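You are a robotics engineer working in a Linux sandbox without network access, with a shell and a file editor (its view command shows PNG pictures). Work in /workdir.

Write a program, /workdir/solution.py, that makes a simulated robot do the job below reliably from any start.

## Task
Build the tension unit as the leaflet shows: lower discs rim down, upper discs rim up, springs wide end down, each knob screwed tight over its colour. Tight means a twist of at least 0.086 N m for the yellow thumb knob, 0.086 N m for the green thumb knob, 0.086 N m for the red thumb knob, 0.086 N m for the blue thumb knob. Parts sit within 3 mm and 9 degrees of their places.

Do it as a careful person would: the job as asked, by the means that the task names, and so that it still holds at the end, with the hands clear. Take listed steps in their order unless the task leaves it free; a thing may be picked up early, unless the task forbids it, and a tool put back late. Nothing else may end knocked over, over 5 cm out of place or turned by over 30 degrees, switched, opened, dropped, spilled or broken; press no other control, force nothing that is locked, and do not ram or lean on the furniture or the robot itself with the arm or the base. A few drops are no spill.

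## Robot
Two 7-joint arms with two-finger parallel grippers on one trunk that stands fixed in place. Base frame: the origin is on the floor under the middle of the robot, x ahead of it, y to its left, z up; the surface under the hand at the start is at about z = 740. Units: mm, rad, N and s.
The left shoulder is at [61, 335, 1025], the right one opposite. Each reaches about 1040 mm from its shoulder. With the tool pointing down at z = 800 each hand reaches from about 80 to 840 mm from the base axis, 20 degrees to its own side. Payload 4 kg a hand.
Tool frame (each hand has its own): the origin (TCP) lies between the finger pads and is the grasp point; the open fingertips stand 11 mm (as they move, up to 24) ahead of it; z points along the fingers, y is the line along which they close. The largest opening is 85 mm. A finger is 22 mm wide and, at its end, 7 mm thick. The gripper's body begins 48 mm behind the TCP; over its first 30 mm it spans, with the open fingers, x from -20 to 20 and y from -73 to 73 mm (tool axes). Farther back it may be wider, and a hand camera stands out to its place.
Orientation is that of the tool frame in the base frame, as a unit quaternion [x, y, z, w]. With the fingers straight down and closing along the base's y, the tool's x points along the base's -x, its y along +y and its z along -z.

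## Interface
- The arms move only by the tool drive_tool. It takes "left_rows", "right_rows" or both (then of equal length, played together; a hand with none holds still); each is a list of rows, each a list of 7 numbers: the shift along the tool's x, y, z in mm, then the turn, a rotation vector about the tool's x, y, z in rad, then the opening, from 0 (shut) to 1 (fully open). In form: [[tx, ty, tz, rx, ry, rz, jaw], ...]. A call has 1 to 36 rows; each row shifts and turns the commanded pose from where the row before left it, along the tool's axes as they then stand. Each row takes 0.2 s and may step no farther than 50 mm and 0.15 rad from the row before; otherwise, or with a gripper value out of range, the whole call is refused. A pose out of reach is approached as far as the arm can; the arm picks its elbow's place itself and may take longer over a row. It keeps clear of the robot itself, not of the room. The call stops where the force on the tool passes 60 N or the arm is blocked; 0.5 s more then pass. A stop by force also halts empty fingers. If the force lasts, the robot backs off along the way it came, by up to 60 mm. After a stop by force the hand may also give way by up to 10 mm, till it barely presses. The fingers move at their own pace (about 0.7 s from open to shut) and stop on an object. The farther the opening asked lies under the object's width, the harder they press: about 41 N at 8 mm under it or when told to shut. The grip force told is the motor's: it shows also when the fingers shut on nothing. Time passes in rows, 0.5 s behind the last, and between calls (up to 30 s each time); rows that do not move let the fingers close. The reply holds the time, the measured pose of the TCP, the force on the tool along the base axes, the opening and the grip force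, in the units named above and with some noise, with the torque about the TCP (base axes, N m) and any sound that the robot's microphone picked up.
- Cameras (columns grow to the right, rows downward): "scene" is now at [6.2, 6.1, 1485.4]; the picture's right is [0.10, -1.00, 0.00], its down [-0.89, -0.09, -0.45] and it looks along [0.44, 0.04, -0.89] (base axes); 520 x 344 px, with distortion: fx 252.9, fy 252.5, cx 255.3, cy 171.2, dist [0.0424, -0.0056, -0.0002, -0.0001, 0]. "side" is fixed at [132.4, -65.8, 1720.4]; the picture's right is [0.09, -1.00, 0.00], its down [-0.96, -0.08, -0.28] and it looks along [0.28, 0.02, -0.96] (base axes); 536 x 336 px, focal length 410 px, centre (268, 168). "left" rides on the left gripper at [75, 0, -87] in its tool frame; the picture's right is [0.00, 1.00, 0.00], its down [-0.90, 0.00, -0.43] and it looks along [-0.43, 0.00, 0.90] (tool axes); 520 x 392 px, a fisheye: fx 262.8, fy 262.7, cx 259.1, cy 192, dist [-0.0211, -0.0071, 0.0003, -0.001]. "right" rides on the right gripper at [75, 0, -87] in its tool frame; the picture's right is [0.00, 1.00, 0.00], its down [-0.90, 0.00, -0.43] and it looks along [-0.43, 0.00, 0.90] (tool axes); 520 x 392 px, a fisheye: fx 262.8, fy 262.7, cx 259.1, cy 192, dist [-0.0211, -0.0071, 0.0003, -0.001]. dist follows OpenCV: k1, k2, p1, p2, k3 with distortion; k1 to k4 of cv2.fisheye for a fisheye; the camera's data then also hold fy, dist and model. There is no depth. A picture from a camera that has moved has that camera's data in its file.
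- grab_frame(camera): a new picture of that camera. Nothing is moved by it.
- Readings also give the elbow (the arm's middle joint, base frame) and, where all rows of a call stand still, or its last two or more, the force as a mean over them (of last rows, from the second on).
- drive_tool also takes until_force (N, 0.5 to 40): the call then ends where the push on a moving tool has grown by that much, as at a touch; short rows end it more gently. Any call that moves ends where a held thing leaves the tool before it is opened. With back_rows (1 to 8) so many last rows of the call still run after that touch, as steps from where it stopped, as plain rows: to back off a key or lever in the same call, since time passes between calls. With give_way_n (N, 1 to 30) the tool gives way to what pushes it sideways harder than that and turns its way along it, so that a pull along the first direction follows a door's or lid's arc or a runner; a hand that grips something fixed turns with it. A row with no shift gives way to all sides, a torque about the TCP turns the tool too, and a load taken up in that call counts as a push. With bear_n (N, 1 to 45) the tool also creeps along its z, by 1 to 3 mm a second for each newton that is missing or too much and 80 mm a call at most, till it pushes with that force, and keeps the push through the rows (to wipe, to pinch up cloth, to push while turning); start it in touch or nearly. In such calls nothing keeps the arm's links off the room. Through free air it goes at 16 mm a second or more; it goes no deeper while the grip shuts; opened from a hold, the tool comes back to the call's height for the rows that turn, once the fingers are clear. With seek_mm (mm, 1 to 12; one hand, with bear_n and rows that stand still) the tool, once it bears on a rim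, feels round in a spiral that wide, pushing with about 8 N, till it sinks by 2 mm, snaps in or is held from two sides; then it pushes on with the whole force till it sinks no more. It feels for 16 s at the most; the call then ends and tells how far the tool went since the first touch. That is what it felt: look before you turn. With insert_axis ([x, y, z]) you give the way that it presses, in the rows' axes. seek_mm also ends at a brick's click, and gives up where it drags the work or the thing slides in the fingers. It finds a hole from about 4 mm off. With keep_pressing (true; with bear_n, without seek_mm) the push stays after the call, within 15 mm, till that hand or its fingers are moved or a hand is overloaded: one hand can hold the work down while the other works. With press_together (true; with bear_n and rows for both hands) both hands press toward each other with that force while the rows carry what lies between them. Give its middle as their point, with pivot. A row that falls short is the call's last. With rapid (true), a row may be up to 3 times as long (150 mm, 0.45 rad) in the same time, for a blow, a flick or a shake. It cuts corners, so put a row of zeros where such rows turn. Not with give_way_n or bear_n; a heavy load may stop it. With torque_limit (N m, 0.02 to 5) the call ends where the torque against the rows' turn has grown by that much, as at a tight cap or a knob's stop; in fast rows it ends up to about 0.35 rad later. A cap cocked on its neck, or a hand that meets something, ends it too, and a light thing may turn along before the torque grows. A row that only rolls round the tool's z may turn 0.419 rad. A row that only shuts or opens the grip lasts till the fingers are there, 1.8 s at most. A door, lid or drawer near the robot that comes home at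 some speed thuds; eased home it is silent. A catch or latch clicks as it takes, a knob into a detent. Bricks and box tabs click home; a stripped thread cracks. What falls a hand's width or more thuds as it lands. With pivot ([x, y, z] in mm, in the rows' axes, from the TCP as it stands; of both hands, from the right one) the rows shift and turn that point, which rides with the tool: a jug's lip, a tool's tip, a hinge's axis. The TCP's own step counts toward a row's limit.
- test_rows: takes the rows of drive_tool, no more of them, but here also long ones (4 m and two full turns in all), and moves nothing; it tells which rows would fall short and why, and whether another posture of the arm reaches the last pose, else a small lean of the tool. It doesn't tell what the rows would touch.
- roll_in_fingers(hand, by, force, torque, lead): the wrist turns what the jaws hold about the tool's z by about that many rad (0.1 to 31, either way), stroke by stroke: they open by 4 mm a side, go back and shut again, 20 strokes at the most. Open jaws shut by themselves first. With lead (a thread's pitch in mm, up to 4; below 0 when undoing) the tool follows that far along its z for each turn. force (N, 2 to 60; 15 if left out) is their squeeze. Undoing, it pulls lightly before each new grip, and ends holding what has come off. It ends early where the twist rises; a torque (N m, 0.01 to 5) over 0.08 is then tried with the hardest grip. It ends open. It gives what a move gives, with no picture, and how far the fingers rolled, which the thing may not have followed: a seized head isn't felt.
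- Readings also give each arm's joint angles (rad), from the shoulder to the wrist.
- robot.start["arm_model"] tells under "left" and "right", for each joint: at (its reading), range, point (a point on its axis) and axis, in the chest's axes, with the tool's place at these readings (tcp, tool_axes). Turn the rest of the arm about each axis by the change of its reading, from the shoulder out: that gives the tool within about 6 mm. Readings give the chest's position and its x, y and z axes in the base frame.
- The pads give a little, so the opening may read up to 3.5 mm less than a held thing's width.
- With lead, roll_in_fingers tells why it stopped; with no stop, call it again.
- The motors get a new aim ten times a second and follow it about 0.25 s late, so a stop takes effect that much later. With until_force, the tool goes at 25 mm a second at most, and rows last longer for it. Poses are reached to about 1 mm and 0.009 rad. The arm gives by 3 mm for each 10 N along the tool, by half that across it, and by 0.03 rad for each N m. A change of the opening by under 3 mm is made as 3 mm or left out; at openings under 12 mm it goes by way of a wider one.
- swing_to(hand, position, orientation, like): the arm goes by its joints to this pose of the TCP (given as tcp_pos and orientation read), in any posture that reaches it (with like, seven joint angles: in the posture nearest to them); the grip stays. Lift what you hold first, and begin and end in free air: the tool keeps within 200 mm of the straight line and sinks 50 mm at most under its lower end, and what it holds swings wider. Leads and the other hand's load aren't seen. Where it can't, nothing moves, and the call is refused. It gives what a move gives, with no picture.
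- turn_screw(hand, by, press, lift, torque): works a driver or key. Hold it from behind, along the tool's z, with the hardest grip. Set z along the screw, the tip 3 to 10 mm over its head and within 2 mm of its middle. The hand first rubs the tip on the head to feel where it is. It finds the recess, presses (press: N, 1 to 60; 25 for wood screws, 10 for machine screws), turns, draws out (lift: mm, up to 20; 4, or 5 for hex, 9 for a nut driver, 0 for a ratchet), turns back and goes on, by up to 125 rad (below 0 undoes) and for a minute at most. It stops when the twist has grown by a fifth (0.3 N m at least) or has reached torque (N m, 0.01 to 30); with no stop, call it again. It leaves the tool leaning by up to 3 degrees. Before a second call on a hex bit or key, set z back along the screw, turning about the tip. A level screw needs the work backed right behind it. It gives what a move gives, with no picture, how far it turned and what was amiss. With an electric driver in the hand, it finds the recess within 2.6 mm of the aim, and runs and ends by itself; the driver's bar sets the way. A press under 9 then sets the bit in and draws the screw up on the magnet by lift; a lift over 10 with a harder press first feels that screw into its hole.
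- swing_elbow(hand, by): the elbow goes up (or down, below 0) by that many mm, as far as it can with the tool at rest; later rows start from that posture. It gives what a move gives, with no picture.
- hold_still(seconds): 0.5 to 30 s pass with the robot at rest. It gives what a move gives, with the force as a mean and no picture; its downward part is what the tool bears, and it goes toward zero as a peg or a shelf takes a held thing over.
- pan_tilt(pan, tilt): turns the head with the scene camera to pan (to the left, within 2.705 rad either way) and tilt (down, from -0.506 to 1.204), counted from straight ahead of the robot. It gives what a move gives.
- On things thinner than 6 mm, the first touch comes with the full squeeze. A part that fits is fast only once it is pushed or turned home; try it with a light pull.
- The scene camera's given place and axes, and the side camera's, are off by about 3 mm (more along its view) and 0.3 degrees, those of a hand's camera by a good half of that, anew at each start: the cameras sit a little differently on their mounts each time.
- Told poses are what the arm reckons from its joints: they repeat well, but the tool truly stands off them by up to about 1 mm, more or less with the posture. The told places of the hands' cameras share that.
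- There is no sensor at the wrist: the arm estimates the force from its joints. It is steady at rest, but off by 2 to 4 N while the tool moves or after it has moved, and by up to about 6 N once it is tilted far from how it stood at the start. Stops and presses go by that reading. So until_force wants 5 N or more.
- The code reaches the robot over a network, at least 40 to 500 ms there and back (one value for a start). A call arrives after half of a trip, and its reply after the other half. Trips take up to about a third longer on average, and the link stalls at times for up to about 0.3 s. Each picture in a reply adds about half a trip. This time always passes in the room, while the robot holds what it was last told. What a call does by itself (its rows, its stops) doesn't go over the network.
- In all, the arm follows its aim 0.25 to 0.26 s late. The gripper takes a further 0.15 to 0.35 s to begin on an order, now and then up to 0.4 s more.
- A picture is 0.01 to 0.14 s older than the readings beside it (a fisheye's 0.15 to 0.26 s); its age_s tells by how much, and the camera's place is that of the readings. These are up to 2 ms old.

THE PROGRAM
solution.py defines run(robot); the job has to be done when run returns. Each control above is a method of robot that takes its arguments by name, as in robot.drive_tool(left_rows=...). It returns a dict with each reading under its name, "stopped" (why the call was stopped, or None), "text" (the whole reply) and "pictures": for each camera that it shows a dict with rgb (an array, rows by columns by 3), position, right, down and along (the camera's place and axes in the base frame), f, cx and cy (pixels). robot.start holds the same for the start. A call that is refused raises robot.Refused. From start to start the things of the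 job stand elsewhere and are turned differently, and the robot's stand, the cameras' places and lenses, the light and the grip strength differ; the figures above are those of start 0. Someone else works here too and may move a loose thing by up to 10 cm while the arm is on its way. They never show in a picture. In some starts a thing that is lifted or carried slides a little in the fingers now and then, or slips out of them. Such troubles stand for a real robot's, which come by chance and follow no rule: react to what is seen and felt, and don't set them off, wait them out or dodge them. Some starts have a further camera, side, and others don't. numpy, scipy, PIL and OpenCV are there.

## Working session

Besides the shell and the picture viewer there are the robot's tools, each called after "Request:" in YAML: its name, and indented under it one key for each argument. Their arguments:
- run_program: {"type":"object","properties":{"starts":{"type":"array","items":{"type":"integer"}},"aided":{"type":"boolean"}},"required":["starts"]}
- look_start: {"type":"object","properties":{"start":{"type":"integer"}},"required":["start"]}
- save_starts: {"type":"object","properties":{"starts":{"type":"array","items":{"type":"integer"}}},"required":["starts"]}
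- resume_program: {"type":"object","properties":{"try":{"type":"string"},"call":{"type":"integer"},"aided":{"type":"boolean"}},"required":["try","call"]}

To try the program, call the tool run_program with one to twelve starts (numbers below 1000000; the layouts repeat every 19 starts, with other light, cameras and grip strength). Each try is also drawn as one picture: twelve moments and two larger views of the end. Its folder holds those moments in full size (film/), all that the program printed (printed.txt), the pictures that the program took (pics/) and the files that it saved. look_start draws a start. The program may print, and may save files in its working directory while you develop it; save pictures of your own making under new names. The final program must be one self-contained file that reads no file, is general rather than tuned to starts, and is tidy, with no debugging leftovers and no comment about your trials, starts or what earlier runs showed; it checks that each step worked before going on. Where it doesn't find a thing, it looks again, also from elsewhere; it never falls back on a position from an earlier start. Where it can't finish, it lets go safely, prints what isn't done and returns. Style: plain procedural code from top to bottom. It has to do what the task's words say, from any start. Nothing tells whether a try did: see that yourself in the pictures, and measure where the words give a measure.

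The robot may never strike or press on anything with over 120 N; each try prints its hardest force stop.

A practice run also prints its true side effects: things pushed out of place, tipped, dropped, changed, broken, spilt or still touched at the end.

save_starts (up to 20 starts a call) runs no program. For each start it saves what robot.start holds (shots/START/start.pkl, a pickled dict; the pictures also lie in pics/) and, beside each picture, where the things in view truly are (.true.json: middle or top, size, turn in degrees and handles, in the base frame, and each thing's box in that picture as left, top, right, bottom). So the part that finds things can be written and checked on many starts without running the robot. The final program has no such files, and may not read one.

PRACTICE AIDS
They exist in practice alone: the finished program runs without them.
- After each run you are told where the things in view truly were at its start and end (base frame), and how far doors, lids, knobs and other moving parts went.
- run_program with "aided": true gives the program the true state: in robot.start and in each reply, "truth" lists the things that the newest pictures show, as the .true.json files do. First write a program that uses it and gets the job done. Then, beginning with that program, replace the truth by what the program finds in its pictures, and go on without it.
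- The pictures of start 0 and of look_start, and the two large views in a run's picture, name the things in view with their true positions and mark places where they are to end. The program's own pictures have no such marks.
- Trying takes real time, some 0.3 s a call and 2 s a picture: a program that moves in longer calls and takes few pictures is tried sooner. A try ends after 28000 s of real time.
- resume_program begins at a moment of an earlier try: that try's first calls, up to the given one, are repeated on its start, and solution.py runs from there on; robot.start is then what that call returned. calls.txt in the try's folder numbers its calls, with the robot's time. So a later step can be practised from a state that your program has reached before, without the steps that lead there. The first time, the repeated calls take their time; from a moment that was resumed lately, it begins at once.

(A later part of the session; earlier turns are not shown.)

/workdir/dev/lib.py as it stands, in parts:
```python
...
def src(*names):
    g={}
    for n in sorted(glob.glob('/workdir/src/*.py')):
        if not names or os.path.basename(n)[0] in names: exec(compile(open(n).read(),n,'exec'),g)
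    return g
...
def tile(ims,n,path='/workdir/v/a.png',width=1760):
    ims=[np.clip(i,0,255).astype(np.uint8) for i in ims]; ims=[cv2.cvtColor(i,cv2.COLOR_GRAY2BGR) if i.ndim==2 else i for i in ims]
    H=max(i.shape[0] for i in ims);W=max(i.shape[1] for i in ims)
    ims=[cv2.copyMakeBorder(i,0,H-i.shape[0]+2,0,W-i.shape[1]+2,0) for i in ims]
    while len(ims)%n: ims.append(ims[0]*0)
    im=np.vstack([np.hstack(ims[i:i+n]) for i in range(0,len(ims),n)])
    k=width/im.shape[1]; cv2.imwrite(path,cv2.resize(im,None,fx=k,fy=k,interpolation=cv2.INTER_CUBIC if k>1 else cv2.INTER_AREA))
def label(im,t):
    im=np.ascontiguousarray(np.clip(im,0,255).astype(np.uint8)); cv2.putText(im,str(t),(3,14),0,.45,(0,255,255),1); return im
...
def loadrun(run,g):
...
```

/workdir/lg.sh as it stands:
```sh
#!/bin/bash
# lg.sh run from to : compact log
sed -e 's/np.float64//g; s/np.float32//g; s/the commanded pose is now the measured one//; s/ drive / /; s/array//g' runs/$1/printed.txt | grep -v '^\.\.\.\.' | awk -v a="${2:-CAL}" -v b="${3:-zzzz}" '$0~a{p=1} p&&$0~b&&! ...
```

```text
truly, at the start (base frame, mm): eyelet bar middle [339.0, 320.0, 750.0], turned 91.0 degrees; tension disc middle [404.0, 239.0, 758.0], turned 98.0 degrees; tension disc middle [398.0, 289.0, 761.0], turned 98.0 degrees; tension spring middle [395.0, -120.0, 757.0], turned -100.0 degrees; tension disc middle [456.0, 246.0, 758.0], turned 98.0 degrees; tension disc middle [449.0, 296.0, 761.0], turned 98.0 degrees; tension spring middle [446.0, -129.0, 757.0], turned -100.0 degrees; tension disc middle [507.0, 253.0, 758.0], turned 98.0 degrees; tension disc middle [501.0, 303.0, 761.0], turned 98.0 degrees; tension spring middle [497.0, -137.0, 757.0], turned -100.0 degrees; tension disc middle [559.0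, 260.0, 758.0], turned 98.0 degrees; tension disc middle [552.0, 310.0, 761.0], turned 98.0 degrees; tension spring middle [548.0, -146.0, 757.0], turned -100.0 degrees; yellow thumb knob middle [488.0, -175.0, 757.0], turned 28.0 degrees; green thumb knob middle [319.0, -121.0, 749.0], turned 127.0 degrees; red thumb knob middle [682.0, -213.0, 749.0], turned -153.0 degrees
truly, at the end (base frame, mm): eyelet bar middle [546.0, 40.0, 778.0], turned 90.0 degrees; tension disc middle [517.0, 118.0, 775.0], turned -9.0 degrees; tension disc middle [517.0, 119.0, 780.0], turned -3.0 degrees; tension spring middle [517.0, 119.0, 788.0], turned 161.0 degrees; tension disc middle [517.0, 66.0, 775.0], turned 95.0 degrees; tension disc middle [517.0, 66.0, 780.0], turned -9.0 degrees; tension spring middle [517.0, 65.0, 788.0], turned 166.0 degrees; tension disc middle [517.0, 15.0, 775.0], turned 2.0 degrees; tension disc middle [517.0, 14.0, 780.0], turned 1.0 degrees; tension spring middle [518.0, 14.0, 788.0], turned 168.0 degrees; tension disc middle [517.0, -38.0, 775.0], turned 89.0 degrees; tension disc middle [518.0, -37.0, 780.0], turned 99.0 degrees; tension spring middle [516.0, -37.0, 788.0], turned -126.0 degrees; yellow thumb knob middle [517.0, 118.0, 806.0], turned 114.0 degrees; green thumb knob middle [517.0, 66.0, 806.0], turned 135.0 degrees; red thumb knob middle [517.0, 14.0, 806.0], turned 134.0 degrees
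d: the twist at the wrist rose to the torque asked for']
   turns 5.3721159491238355 2
ALL DONE
   #307 t=1219.8 drive r n=18  [291.3, -590.9, 1008.9] yaw -1.439 z(0.001 0.002) op 32.8 g 0.0 F [-0.1, -0.5, -1.0] Tz -0.08 q [-1.57  1.22 -2.19  1.81  1.03  2.04  1.22] 
cpu 45.2
....................................................................................................
....................................................................................................
....................................................................................................
....................................................................................................
....................................................................................................
....................................................................................................
....................................................................................................
....................................................................................................
....................................................................................................
....................................................................................................
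....................................................................................................
....................................................................................................
....................................................................................................
....................................................................................................
....................................................................................................
....................................................................................................
....................................................................................................
....................................................................................................
....................................................................................................
....................................................................................................
....................................................................................................
....................................................................................................

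start 70: the program ran to its end; ended at 1208 s after 287 calls; force stops 0; side effects: none; picture: runs/042_start70/film.png
truly, at the start (base frame, mm): eyelet bar middle [411.0, 107.0, 750.0], turned 92.0 degrees; tension disc middle [404.0, 289.0, 758.0], turned 82.0 degrees; tension disc middle [411.0, 339.0, 761.0], turned 82.0 degrees; tension spring middle [426.0, -59.0, 757.0], turned -105.0 degrees; tension disc middle [455.0, 282.0, 758.0], turned 82.0 degrees; tension disc middle [462.0, 332.0, 761.0], turned 82.0 degrees; tension spring middle [476.0, -73.0, 757.0], turned -105.0 degrees; tension disc middle [507.0, 275.0, 758.0], turned 82.0 degrees; tension disc middle [514.0, 324.0, 761.0], turned 82.0 degrees; tension spring middle [527.0, -86.0, 757.0], turned -105.0 degrees; tension disc middle [558.0, 267.0, 758.0], turned 82.0 degrees; tension disc middle [565.0, 317.0, 761.0], turned 82.0 degrees; tension spring middle [577.0, -99.0, 757.0], turned -105.0 degrees; yellow thumb knob middle [514.0, -134.0, 757.0], turned -105.0 degrees; green thumb knob middle [357.0, -14.0, 749.0], turned -180.0 degrees; red thumb knob middle [592.0, 10.0, 749.0], turned 38.0 degrees
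truly, at the end (base frame, mm): eyelet bar middle [546.0, 90.0, 778.0], turned 90.0 degrees; tension disc middle [517.0, 12.0, 775.0], turned 90.0 degrees; tension disc middle [516.0, 12.0, 780.0], turned -6.0 degrees; tension spring middle [517.0, 168.0, 788.0], turned -75.0 degrees; tension disc middle [516.0, 64.0, 775.0], turned -9.0 degrees; tension disc middle [516.0, 64.0, 780.0], turned -9.0 degrees; tension spring middle [517.0, 116.0, 788.0], turned 164.0 degrees; tension disc middle [517.0, 116.0, 775.0], turned 79.0 degrees; tension disc middle [517.0, 116.0, 780.0], turned -4.0 degrees; tension spring middle [517.0, 65.0, 788.0], turned 20.0 degrees; tension disc middle [517.0, 168.0, 775.0], turned 76.0 degrees; tension disc middle [517.0, 168.0, 780.0], turned -5.0 degrees; tension spring middle [517.0, 12.0, 788.0], turned -65.0 degrees; yellow thumb knob middle [517.0, 168.0, 806.0], turned 0.0 degrees; green thumb knob middle [517.0, 116.0, 806.0], turned 130.0 degrees; red thumb knob middle [517.0, 64.0, 806.0], turned 39.0 degrees
pped: the twist at the wrist rose to the torque asked for']
   turns 5.299859604960115 2
ALL DONE
   #287 t=1207.7 drive r n=19  [290.3, -590.3, 1009.4] yaw -1.442 z(-0.003 0.005) op 32.8 g 0.0 F [0.3, -0.8, 0.4] Tz 0.07 q [-1.76  0.91 -1.86  1.8   0.85  1.65  1.53] 
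cpu 44.3
....................................................................................................
....................................................................................................
....................................................................................................
....................................................................................................
....................................................................................................
....................................................................................................
....................................................................................................
....................................................................................................
....................................................................................................
....................................................................................................
....................................................................................................
....................................................................................................
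....................................................................................................
....................................................................................................
....................................................................................................
....................................................................................................
....................................................................................................
....................................................................................................
....................................................................................................
....................................................................................................
....................................................................................................
....................................................................................................

start 71: the program ran to its end; ended at 1277 s after 315 calls; force stops 0; side effects: none; picture: runs/042_start71/film.png
truly, at the start (base frame, mm): eyelet bar middle [370.0, 120.0, 750.0], turned -66.0 degrees; tension disc middle [334.0, 300.0, 758.0], turned 107.0 degrees; tension disc middle [320.0, 348.0, 761.0], turned 107.0 degrees; tension spring middle [334.0, -45.0, 757.0], turned -94.0 degrees; tension disc middle [384.0, 315.0, 758.0], turned 107.0 degrees; tension disc middle [370.0, 363.0, 761.0], turned 107.0 degrees; tension spring middle [385.0, -49.0, 757.0], turned -94.0 degrees; tension disc middle [434.0, 330.0, 758.0], turned 107.0 degrees; tension disc middle [419.0, 378.0, 761.0], turned 107.0 degrees; tension spring middle [437.0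, -52.0, 757.0], turned -94.0 degrees; tension disc middle [484.0, 345.0, 758.0], turned 107.0 degrees; tension disc middle [469.0, 393.0, 761.0], turned 107.0 degrees; tension spring middle [489.0, -56.0, 757.0], turned -94.0 degrees; yellow thumb knob middle [435.0, -118.0, 757.0], turned 52.0 degrees; green thumb knob middle [276.0, 54.0, 749.0], turned -143.0 degrees; red thumb knob middle [609.0, -112.0, 749.0], turned 108.0 degrees
truly, at the end (base frame, mm): eyelet bar middle [501.0, 239.0, 781.0], turned -90.0 degrees; tension disc middle [467.0, 218.0, 775.0], turned -1.0 degrees; tension disc middle [467.0, 218.0, 780.0], turned -2.0 degrees; tension disc middle [466.0, 166.0, 775.0], turned 106.0 degrees; tension disc middle [467.0, 167.0, 780.0], turned 0.0 degrees; tension disc middle [467.0, 114.0, 775.0], turned -12.0 degrees; tension disc middle [467.0, 114.0, 780.0], turned -11.0 degrees; tension disc middle [467.0, 62.0, 775.0], turned -60.0 degrees; tension disc middle [467.0, 62.0, 780.0], turned 96.0 degrees; yellow thumb knob middle [467.0, 218.0, 806.0], turned -60.0 degrees; green thumb knob middle [467.0, 166.0, 806.0], turned 118.0 degrees; red thumb knob middle [467.0, 114.0, 806.0], turned -64.0 degrees; blue thumb knob middle [467.0, 62.0, 806.0], turned -167.0 degrees; small brown carton back bottom flap middle [296.0, -545.0, 750.0], turned to 0.0 degrees (shut 90.0, open 0.0); guide bridge middle [332.0, 575.0, 748.0], turned -87.0 degrees; small brown carton back wall middle [377.0, -545.0, 750.0], turned to 178.0 degrees (shut 90.0, open 0.0)
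truly, parts that move: small brown carton back bottom flap turns from 90 (shut) to 0 (open) degrees: 0 at the start, 0 to 0 on the way, 0 at the end; small brown carton back wall turns from 90 (shut) to 0 (open) degrees: 178 at the start, 178 to 178 on the way, 178 at the end
pped: the twist at the wrist rose to the torque asked for']
   turns 5.369251160148181 2
ALL DONE
   #315 t=1277.2 drive l n=17  [291.8, 590.8, 1010.2] yaw 1.442 z(0.001 -0.002) op 33.2 g 0.2 F [1.5, -1.2, -0.6] Tz -0.15 q [ 0.09  0.22  1.15  1.85 -0.22  1.2   2.83] 
cpu 47.7
....................................................................................................
....................................................................................................
....................................................................................................
....................................................................................................
....................................................................................................
....................................................................................................
....................................................................................................
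....................................................................................................
....................................................................................................
....................................................................................................
....................................................................................................
....................................................................................................
....................................................................................................
....................................................................................................
....................................................................................................
....................................................................................................
....................................................................................................
....................................................................................................
....................................................................................................
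....................................................................................................
....................................................................................................
....................................................................................................

start 72: the program ran to its end; ended at 1296 s after 287 calls; force stops 0; side effects: none; picture: runs/042_start72/film.png
truly, at the start (base frame, mm): eyelet bar middle [337.0, 379.0, 750.0], turned -88.0 degrees; tension disc middle [406.0, 355.0, 758.0], turned 105.0 degrees; tension disc middle [393.0, 403.0, 761.0], turned 105.0 degrees; tension spring middle [373.0, 30.0, 757.0], turned -99.0 degrees; tension disc middle [456.0, 368.0, 758.0], turned 105.0 degrees; tension disc middle [443.0, 417.0, 761.0], turned 105.0 degrees; tension spring middle [424.0, 22.0, 757.0], turned -99.0 degrees; tension disc middle [506.0, 382.0, 758.0], turned 105.0 degrees; tension disc middle [493.0, 430.0, 761.0], turned 105.0 degrees; tension spring middle [475.0, 14.0, 757.0], turned -99.0 degrees; tension disc middle [556.0, 395.0, 758.0], turned 105.0 degrees; tension disc middle [543.0, 444.0, 761.0], turned 105.0 degrees; tension spring middle [527.0, 6.0, 757.0], turned -99.0 degrees; yellow thumb knob middle [468.0, -36.0, 757.0], turned -99.0 degrees; green thumb knob middle [355.0, 166.0, 749.0], turned 93.0 degrees; red thumb knob middle [523.0, -57.0, 757.0], turned -100.0 degrees
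truly, at the end (base frame, mm): eyelet bar middle [546.0, 191.0, 778.0], turned -90.0 degrees; tension disc middle [517.0, 268.0, 775.0], turned 93.0 degrees; tension disc middle [517.0, 268.0, 780.0], turned -1.0 degrees; tension disc middle [517.0, 217.0, 775.0], turned -1.0 degrees; tension disc middle [516.0, 216.0, 780.0], turned -1.0 degrees; tension spring middle [517.0, 215.0, 788.0], turned 180.0 degrees; tension disc middle [517.0, 164.0, 775.0], turned 101.0 degrees; tension disc middle [517.0, 164.0, 780.0], turned -7.0 degrees; tension spring middle [517.0, 164.0, 788.0], turned 168.0 degrees; tension disc middle [517.0, 113.0, 775.0], turned 102.0 degrees; tension disc middle [517.0, 112.0, 780.0], turned 73.0 degrees; tension spring middle [517.0, 113.0, 788.0], turned -146.0 degrees; yellow thumb knob middle [517.0, 268.0, 806.0], turned -85.0 degrees; green thumb knob middle [517.0, 216.0, 806.0], turned 11.0 degrees; red thumb knob middle [517.0, 164.0, 806.0], turned 144.0 degrees; blue thumb knob middle [517.0, 112.0, 806.0], turned 73.0 degrees
topped: the twist at the wrist rose to the torque asked for']
   turns 5.369251160148181 2
ALL DONE
   #287 t=1295.3 drive l n=17  [288.6, 589.7, 1010.4] yaw 1.449 z(-0.000 -0.003) op 32.7 g 0.1 F [0.9, 0.3, 1.0] Tz 0.14 q [ 0.07  0.2   1.11  1.86 -0.2   1.2   2.79] 
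cpu 43.0
....................................................................................................
....................................................................................................
....................................................................................................
....................................................................................................
....................................................................................................
....................................................................................................
....................................................................................................
....................................................................................................
....................................................................................................
....................................................................................................
....................................................................................................
....................................................................................................
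....................................................................................................
....................................................................................................
....................................................................................................
....................................................................................................
....................................................................................................
....................................................................................................
....................................................................................................
....................................................................................................
....................................................................................................
....................................................................................................

start 73: the program ran to its end; ended at 1217 s after 288 calls; force stops 0; side effects: none; picture: runs/042_start73/film.png
truly, at the start (base frame, mm): eyelet bar middle [351.0, 206.0, 750.0], turned 114.0 degrees; tension disc middle [367.0, 398.0, 758.0], turned 99.0 degrees; tension disc middle [358.0, 447.0, 761.0], turned 99.0 degrees; tension spring middle [360.0, -3.0, 757.0], turned -87.0 degrees; tension disc middle [418.0, 406.0, 758.0], turned 99.0 degrees; tension disc middle [410.0, 455.0, 761.0], turned 99.0 degrees; tension spring middle [412.0, 0.0, 757.0], turned -87.0 degrees; tension disc middle [469.0, 415.0, 758.0], turned 99.0 degrees; tension disc middle [461.0, 464.0, 761.0], turned 99.0 degrees; tension spring middle [464.0, 2.0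, 757.0], turned -87.0 degrees; tension disc middle [520.0, 423.0, 758.0], turned 99.0 degrees; tension disc middle [512.0, 472.0, 761.0], turned 99.0 degrees; tension spring middle [516.0, 5.0, 757.0], turned -87.0 degrees; yellow thumb knob middle [467.0, -48.0, 757.0], turned -87.0 degrees; green thumb knob middle [303.0, 77.0, 749.0], turned 132.0 degrees; red thumb knob middle [535.0, 68.0, 749.0], turned -20.0 degrees
truly, at the end (base frame, mm): eyelet bar middle [496.0, 190.0, 778.0], turned 90.0 degrees; tension disc middle [467.0, 268.0, 775.0], turned -2.0 degrees; tension disc middle [467.0, 268.0, 780.0], turned -4.0 degrees; tension spring middle [467.0, 112.0, 788.0], turned -69.0 degrees; tension disc middle [467.0, 217.0, 775.0], turned 71.0 degrees; tension disc middle [467.0, 216.0, 780.0], turned -1.0 degrees; tension spring middle [466.0, 164.0, 788.0], turned -99.0 degrees; tension disc middle [467.0, 164.0, 775.0], turned -8.0 degrees; tension disc middle [467.0, 164.0, 780.0], turned -8.0 degrees; tension spring middle [467.0, 215.0, 788.0], turned -74.0 degrees; tension disc middle [467.0, 112.0, 775.0], turned 74.0 degrees; tension disc middle [467.0, 112.0, 780.0], turned -6.0 degrees; tension spring middle [467.0, 268.0, 788.0], turned -89.0 degrees; yellow thumb knob middle [467.0, 268.0, 806.0], turned -158.0 degrees; green thumb knob middle [467.0, 216.0, 806.0], turned 91.0 degrees; red thumb knob middle [467.0, 164.0, 806.0], turned -101.0 degrees
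opped: the twist at the wrist rose to the torque asked for']
   turns 5.513763848475622 2
ALL DONE
   #288 t=1216.6 drive l n=16  [290.9, 590.3, 1010.3] yaw 1.439 z(0.001 -0.002) op 32.8 g 0.0 F [0.6, -1.5, 1.0] Tz -0.16 q [-0.89  0.14 -0.04  1.83  0.01  1.17  2.54] 
cpu 42.5
....................................................................................................
....................................................................................................
....................................................................................................
....................................................................................................
....................................................................................................
....................................................................................................
....................................................................................................
....................................................................................................
....................................................................................................
....................................................................................................
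....................................................................................................
....................................................................................................
....................................................................................................
....................................................................................................
....................................................................................................
....................................................................................................
....................................................................................................
....................................................................................................
....................................................................................................
....................................................................................................
....................................................................................................
....................................................................................................
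```

```bash
cd /workdir; f() { W=400 ./lg.sh $1 "$2" "$3" | grep -v " pic " | sed 's/ q \[[^]]*\]//; s/np.float64//g; s/  */ /g' | cut -c1-${4:-200}; echo -----; }; f 042_start71 "STEP eyelet" "STEP lower" 250
```

```text
STEP eyelet bar
 hands [(14.5, 'left'), (21.8, 'right')]
 #30 t=64.4 l n=21 [344.4, 177.5, 854.2] yaw 1.988 z(-0.001 0.003) op 26.0 g 0.1 F [1.6, -0.5, -0.2] Tz 0.01 
 near (([0., 4., 0.]), 0.79)
 #32 t=66.3 l n=3 [370.3, 118.2, 854.0] yaw 1.987 z(-0.002 0.004) op 26.0 g 0.1 F [2.0, -0.3, -1.2] Tz -0.06 
 near (([2., 0., 0.]), 0.88)
 holes [(0.71, ([392.97, 70.18, 749.95])), (0.64, ([393.1 , 70.51, 749.95]))]
 holes [(0.68, ([350.92, 165.85, 749.95])), (0.65, ([351.05, 166.18, 749.95]))]
 bar [393.01 70.37 750.68 351.11 165.68 750.67] 104.11467315153998
 plan namespace(cost=(6.869003558182359), pose=([372.06, 118.03, 766.67, 1.99, 0. , 0. ]), pitch=(0.0), offset=([ 0., 0., 21.]), up=([ 0., 0., -1.]), direct=True, jaw=26.0)
 #34 t=68.6 l n=4 [372.0, 118.0, 796.4] yaw 1.987 z(-0.001 -0.004) op 26.0 g 0.1 F [1.2, 0.7, -0.7] Tz 0.06 
 #35 t=70.4 l n=6 {'until_force': 12} [372.4, 117.6, 766.7] yaw 1.987 z(-0.003 -0.005) op 26.0 g 0.2 F [0.4, -0.1, 0.0] Tz 0.05 
 #36 t=71.8 l n=1 [372.5, 117.7, 766.9] yaw 1.988 z(-0.001 -0.004) op 12.0 g 24.9 F [0.6, -0.1, 0.3] Tz 0.05 
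 #37 t=75.4 l n=15 [498.1, 138.2, 816.8] yaw 1.571 z(0.001 0.001) op 12.0 g 24.8 F [-1.9, 0.8, -1.9] Tz 0.04 
 #38 t=76.9 l n=5 {'until_force': 8} [497.2, 138.4, 807.4] yaw 1.574 z(0.001 0.004) op 12.0 g 24.1 F [0.7, 0.4, -2.9] Tz -0.07 ['stopped in row 4 (left hand): the force on the tool changed by as much as was asked; the commanded pose now li']
 #39 t=78.1 l n=3 {'until_force': 8} [498.3, 138.6, 797.4] yaw 1.574 z(-0.001 -0.001) op 12.0 g 24.8 F [0.4, 1.7, 3.0] Tz 0.05 
 #40 t=79.7 l n=1 [498.3, 138.4, 797.4] yaw 1.574 z(0.000 -0.000) op 19.9 g 0.1 F [1.4, 1.4, -1.2] Tz 0.0 
-----
```

View /workdir/runs/042_start71/film.png

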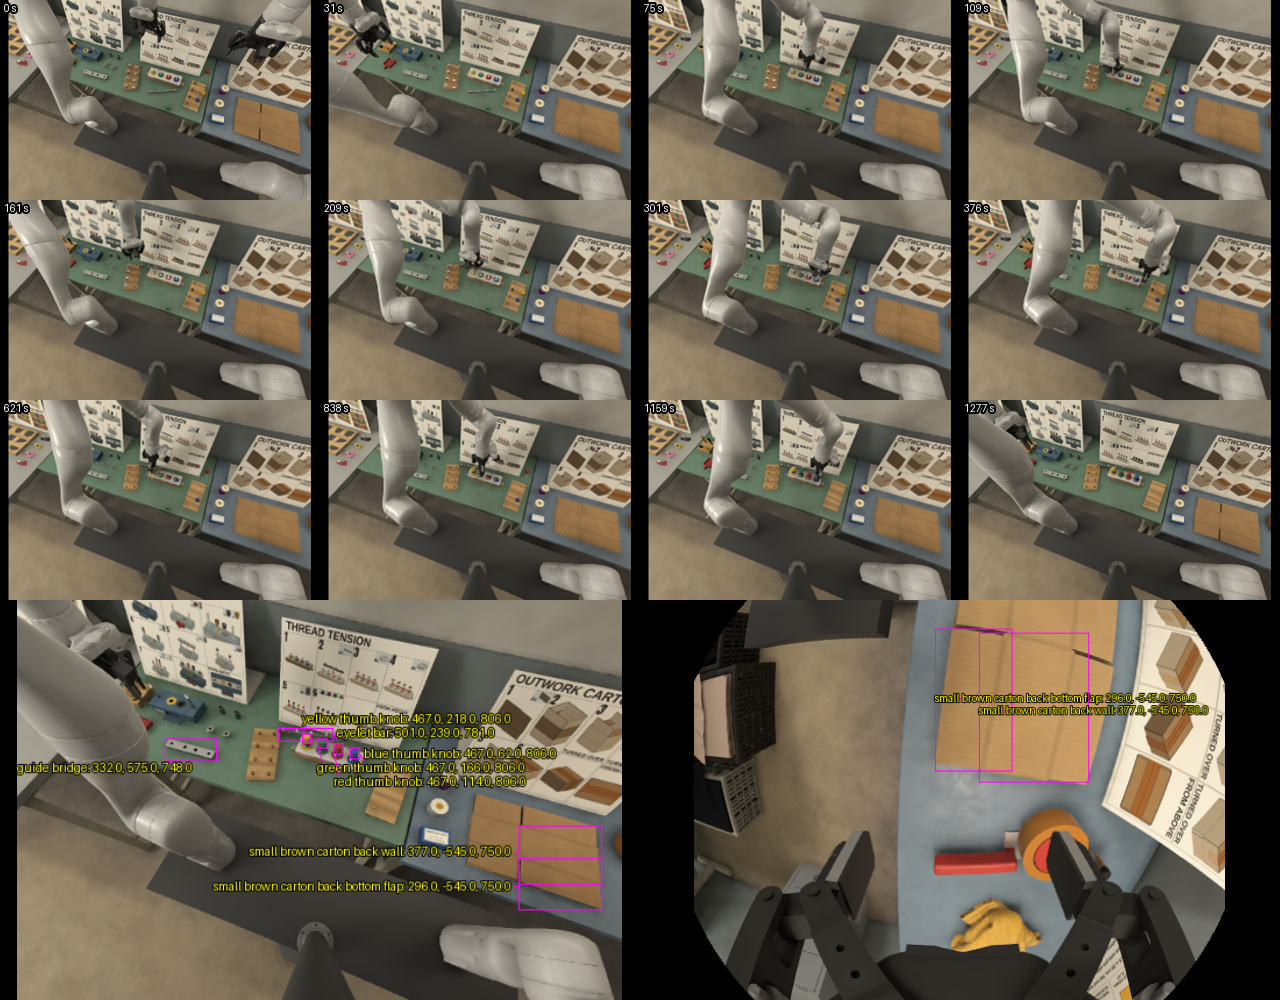

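```bash
cd /workdir; grep -h CAL runs/042_*/printed.txt | cut -c1-120 | head -30; cd dev; cat > t62.py <<'E'
from lib import *
g=src()
run=sys.argv[1]; E,cal=loadrun(run,g)
calls=[int(x) for x in sys.argv[2:]]
es=[min(E,key=lambda e:abs(e['call']-c)) for c in calls]
tile([label(cv2.imread(e['file']),f"{e['call']} {e['step']}") for e in es],3,width=1560)
E
python t62.py 042_start71 31 33 42 44 52 54; grep -n "CAL" ../runs/042_start71/printed.txt; ls ../runs/042_start71/film
```

```text
CAL right [467.27  88.69 767.87  -0.  ] -0.046403203550269785 [-0.4   1.81 -0.11] [ 0.16 -0.17 -0.03]
CAL left [466.07  90.65 768.23   0.  ] 0.03669300658730027 [-1.29 -0.38 -2.3 ] [ 0.13 -0.04  0.01]
CAL right [467.69 189.33 767.78   0.  ] 0.01476552919641765 [-0.66  0.34  1.23] [ 0.02 -0.31  0.15]
CAL left [466.63 190.96 768.28   0.  ] 0.033661285282760856 [ 0.9  -0.16  1.94] [ 0.15 -0.16  0.1 ]
CAL right [566.74  39.98 768.44  -0.  ] -0.02922181036853958 [ 0.36 -1.1  -3.7 ] [ 0.27  0.07 -0.14]
CAL left [566.36  39.57 768.17   0.  ] 0.022772346015515522 [ 1.91 -0.24 -1.53] [ 0.07 -0.08  0.13]
CAL right [716.93  89.42 768.09   0.  ] 0.051400474350760395 [0.68 1.37 0.8 ] [ 0.17  0.23 -0.17]
CAL left [718.24  90.23 768.02   0.  ] 0.21702062288148294 [ 0.89  1.56 -1.59] [ 0.23 -0.09 -0.09]
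CAL right [465.9  189.88 767.9    0.  ] 0.11446872881760632 [0.03 1.18 0.65] [ 0.1  -0.12  0.07]
CAL left [466.94 188.84 768.12   0.  ] 0.013619668979290836 [ 0.8  -0.8   2.81] [-0.03 -0.12  0.03]
CAL right [516.69 139.75 767.71  -0.  ] -0.04881677717212815 [-0.28  0.94 -0.26] [-0.01  0.09  0.07]
CAL left [517.29 139.66 768.51   0.  ] 0.04019202130766023 [ 1.68 -1.68  0.34] [-0.04  0.    0.09]
CAL right [468.   139.78 768.03  -0.  ] -0.047875414142196246 [0.51 0.4  0.67] [ 0.12 -0.19 -0.02]
CAL left [466.63 139.92 768.42   0.  ] 0.017530312980101624 [ 0.95 -0.7   0.4 ] [ 0.11 -0.08  0.16]
CAL right [517.08  39.45 767.81   0.  ] 0.15001709327567678 [-0.01  0.71  0.34] [0.14 0.09 0.33]
CAL left [517.07  40.53 767.8   -0.  ] -0.015025277828626456 [ 0.48  0.05 -2.54] [-0.06 -0.1   0.23]
CAL right [516.88  90.84 767.95  -0.  ] -0.0070558894297493725 [-2.    0.01 -0.86] [0.08 0.07 0.3 ]
CAL left [517.33  89.76 768.16   0.  ] 0.0055551051869334326 [0.95 0.87 1.6 ] [ 0.16 -0.07  0.03]
CAL right [466.38 139.87 768.02   0.  ] 0.043486789306525775 [-1.21  1.23 -1.97] [ 0.17 -0.16  0.09]
CAL left [468.43 138.77 767.88   0.  ] 0.005259623748102735 [ 0.27  2.05 -2.83] [ 0.17  0.01 -0.15]
CAL right [517.11 190.11 768.09   0.  ] 0.030473248381779262 [-0.5  -0.35 -0.28] [-0.11  0.03 -0.02]
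CAL left [516.76 191.59 768.14   0.  ] 0.08052336415675493 [-0.35 -1.12  0.36] [-0.03 -0.03  0.  ]
CAL right [466.33 190.25 767.87   0.  ] 0.014192998669346903 [ 1.23  1.29 -2.05] [ 0.16 -0.23  0.03]
CAL left [467.11 189.13 767.95   0.  ] 0.003539375737374492 [ 0.76  0.33 -3.56] [-0.11  0.02  0.18]
15:CAL right [466.38 139.87 768.02   0.  ] 0.043486789306525775 [-1.21  1.23 -1.97] [ 0.17 -0.16  0.09]
31:CAL left [468.43 138.77 767.88   0.  ] 0.005259623748102735 [ 0.27  2.05 -2.83] [ 0.17  0.01 -0.15]
00_0s.png
01_31s.png
02_75s.png
03_109s.png
04_161s.png
05_209s.png
06_301s.png
07_376s.png
08_621s.png
09_838s.png
10_1159s.png
11_1277s.png
```

View /workdir/v/a.png

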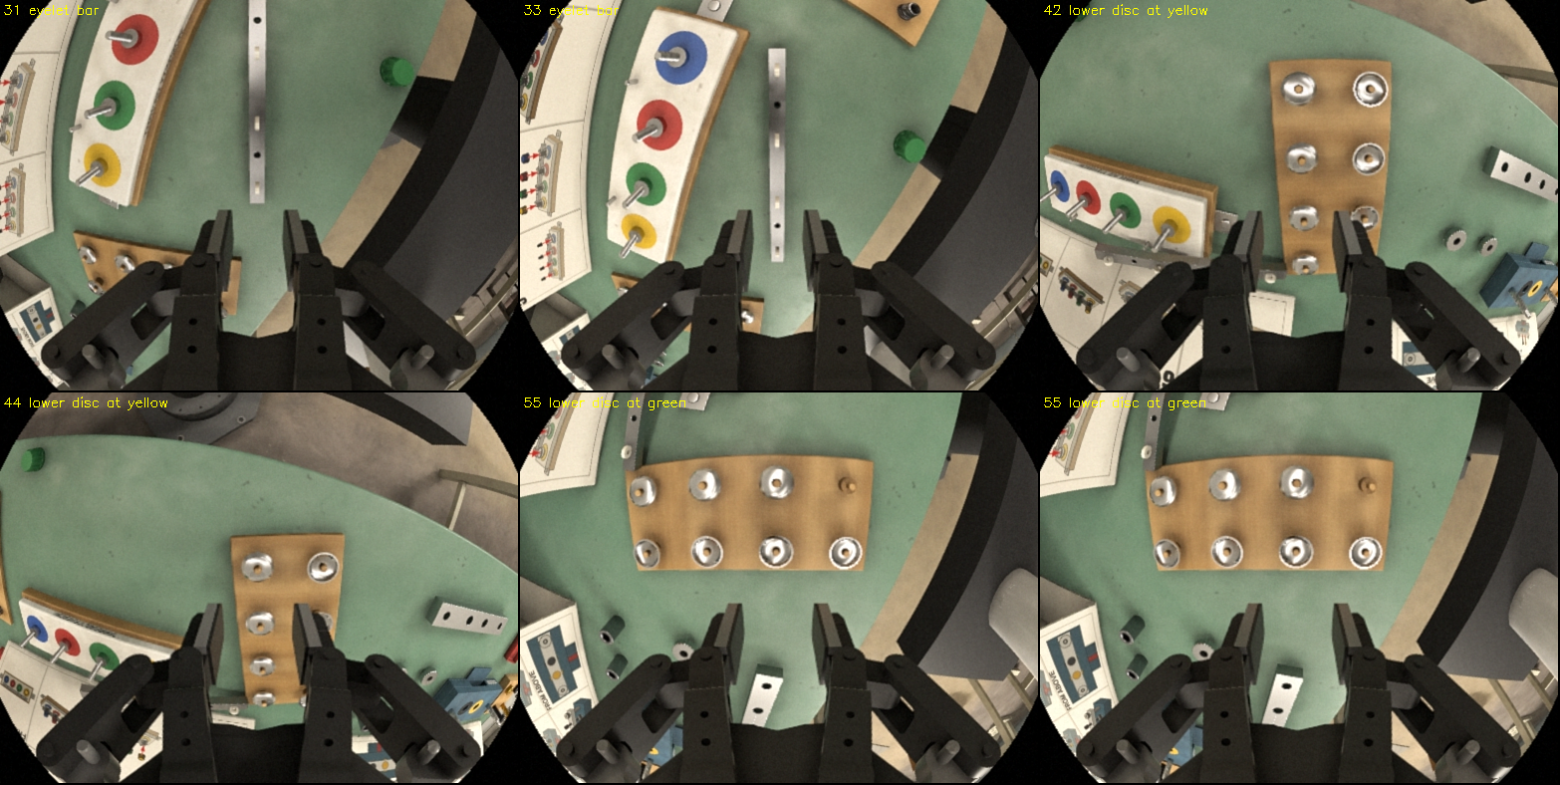

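```bash
cd /workdir; python - <<'E'
import cv2,numpy as np
ims=[cv2.imread(f'runs/042_start71/film/{n}.png') for n in ('01_31s','02_75s','03_109s','11_1277s')]
print(ims[0].shape)
H,W=ims[0].shape[:2]
c=[cv2.resize(i[int(H*.15):int(H*.6),int(W*.3):int(W*.75)],None,fx=3.3,fy=3.3,interpolation=cv2.INTER_CUBIC) for i in ims]
a=np.vstack([np.hstack(c[:2]),np.hstack(c[2:])])
p=cv2.imread(sorted(__import__('glob').glob('runs/042_start71/pics/*left.png'))[10])[200:330,20:280]
p=cv2.resize(p,(a.shape[1],int(a.shape[1]*130/260)),interpolation=cv2.INTER_CUBIC)
cv2.imwrite('v/a.png',np.vstack([a,p]))
E
sed -n 60,90p runs/042_start71/printed.txt | grep "#3[4-9]\|#4[01]" | cut -c1-330
```

```text
(400, 640, 3)
   #34 t=68.6 drive l n=4  [372.0, 118.0, 796.4] yaw 1.987 z(-0.001 -0.004) op 26.0 g 0.1 F [1.2, 0.7, -0.7] Tz 0.06 q [ 0.26  0.62 -0.46  2.06  0.49  0.56  0.09] 
   #35 t=70.4 drive l n=6 {'until_force': 12} [372.4, 117.6, 766.7] yaw 1.987 z(-0.003 -0.005) op 26.0 g 0.2 F [0.4, -0.1, 0.0] Tz 0.05 q [ 0.31  0.68 -0.39  2.08  0.54  0.48  0.05] 
   #36 t=71.8 drive l n=1  [372.5, 117.7, 766.9] yaw 1.988 z(-0.001 -0.004) op 12.0 g 24.9 F [0.6, -0.1, 0.3] Tz 0.05 q [ 0.31  0.68 -0.39  2.08  0.54  0.48  0.04] 
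   #37 t=75.4 drive l n=15  [498.1, 138.2, 816.8] yaw 1.571 z(0.001 0.001) op 12.0 g 24.8 F [-1.9, 0.8, -1.9] Tz 0.04 q [ 0.03  0.77 -0.62  1.7   0.56  0.86  0.68] 
   #38 t=76.9 drive l n=5 {'until_force': 8} [497.2, 138.4, 807.4] yaw 1.574 z(0.001 0.004) op 12.0 g 24.1 F [0.7, 0.4, -2.9] Tz -0.07 q [ 0.04  0.79 -0.6   1.7   0.58  0.84  0.67] ['stopped in row 4 (left hand): the force on the tool changed by as much as was asked; the commanded pose now li']
   #39 t=78.1 drive l n=3 {'until_force': 8} [498.3, 138.6, 797.4] yaw 1.574 z(-0.001 -0.001) op 12.0 g 24.8 F [0.4, 1.7, 3.0] Tz 0.05 q [ 0.04  0.8  -0.59  1.71  0.58  0.82  0.66] 
   #40 t=79.7 drive l n=1  [498.3, 138.4, 797.4] yaw 1.574 z(0.000 -0.000) op 19.9 g 0.1 F [1.4, 1.4, -1.2] Tz 0.0 q [ 0.04  0.8  -0.59  1.71  0.58  0.82  0.66] 
   #41 t=85.2 drive l n=19  [397.8, 316.2, 853.0] yaw 0.255 z(-0.003 -0.008) op 35.9 g 0.1 F [0.5, -1.6, -1.0] Tz 0.0 q [-0.73  0.66 -1.1   2.11  0.78  0.87  2.04] 
```

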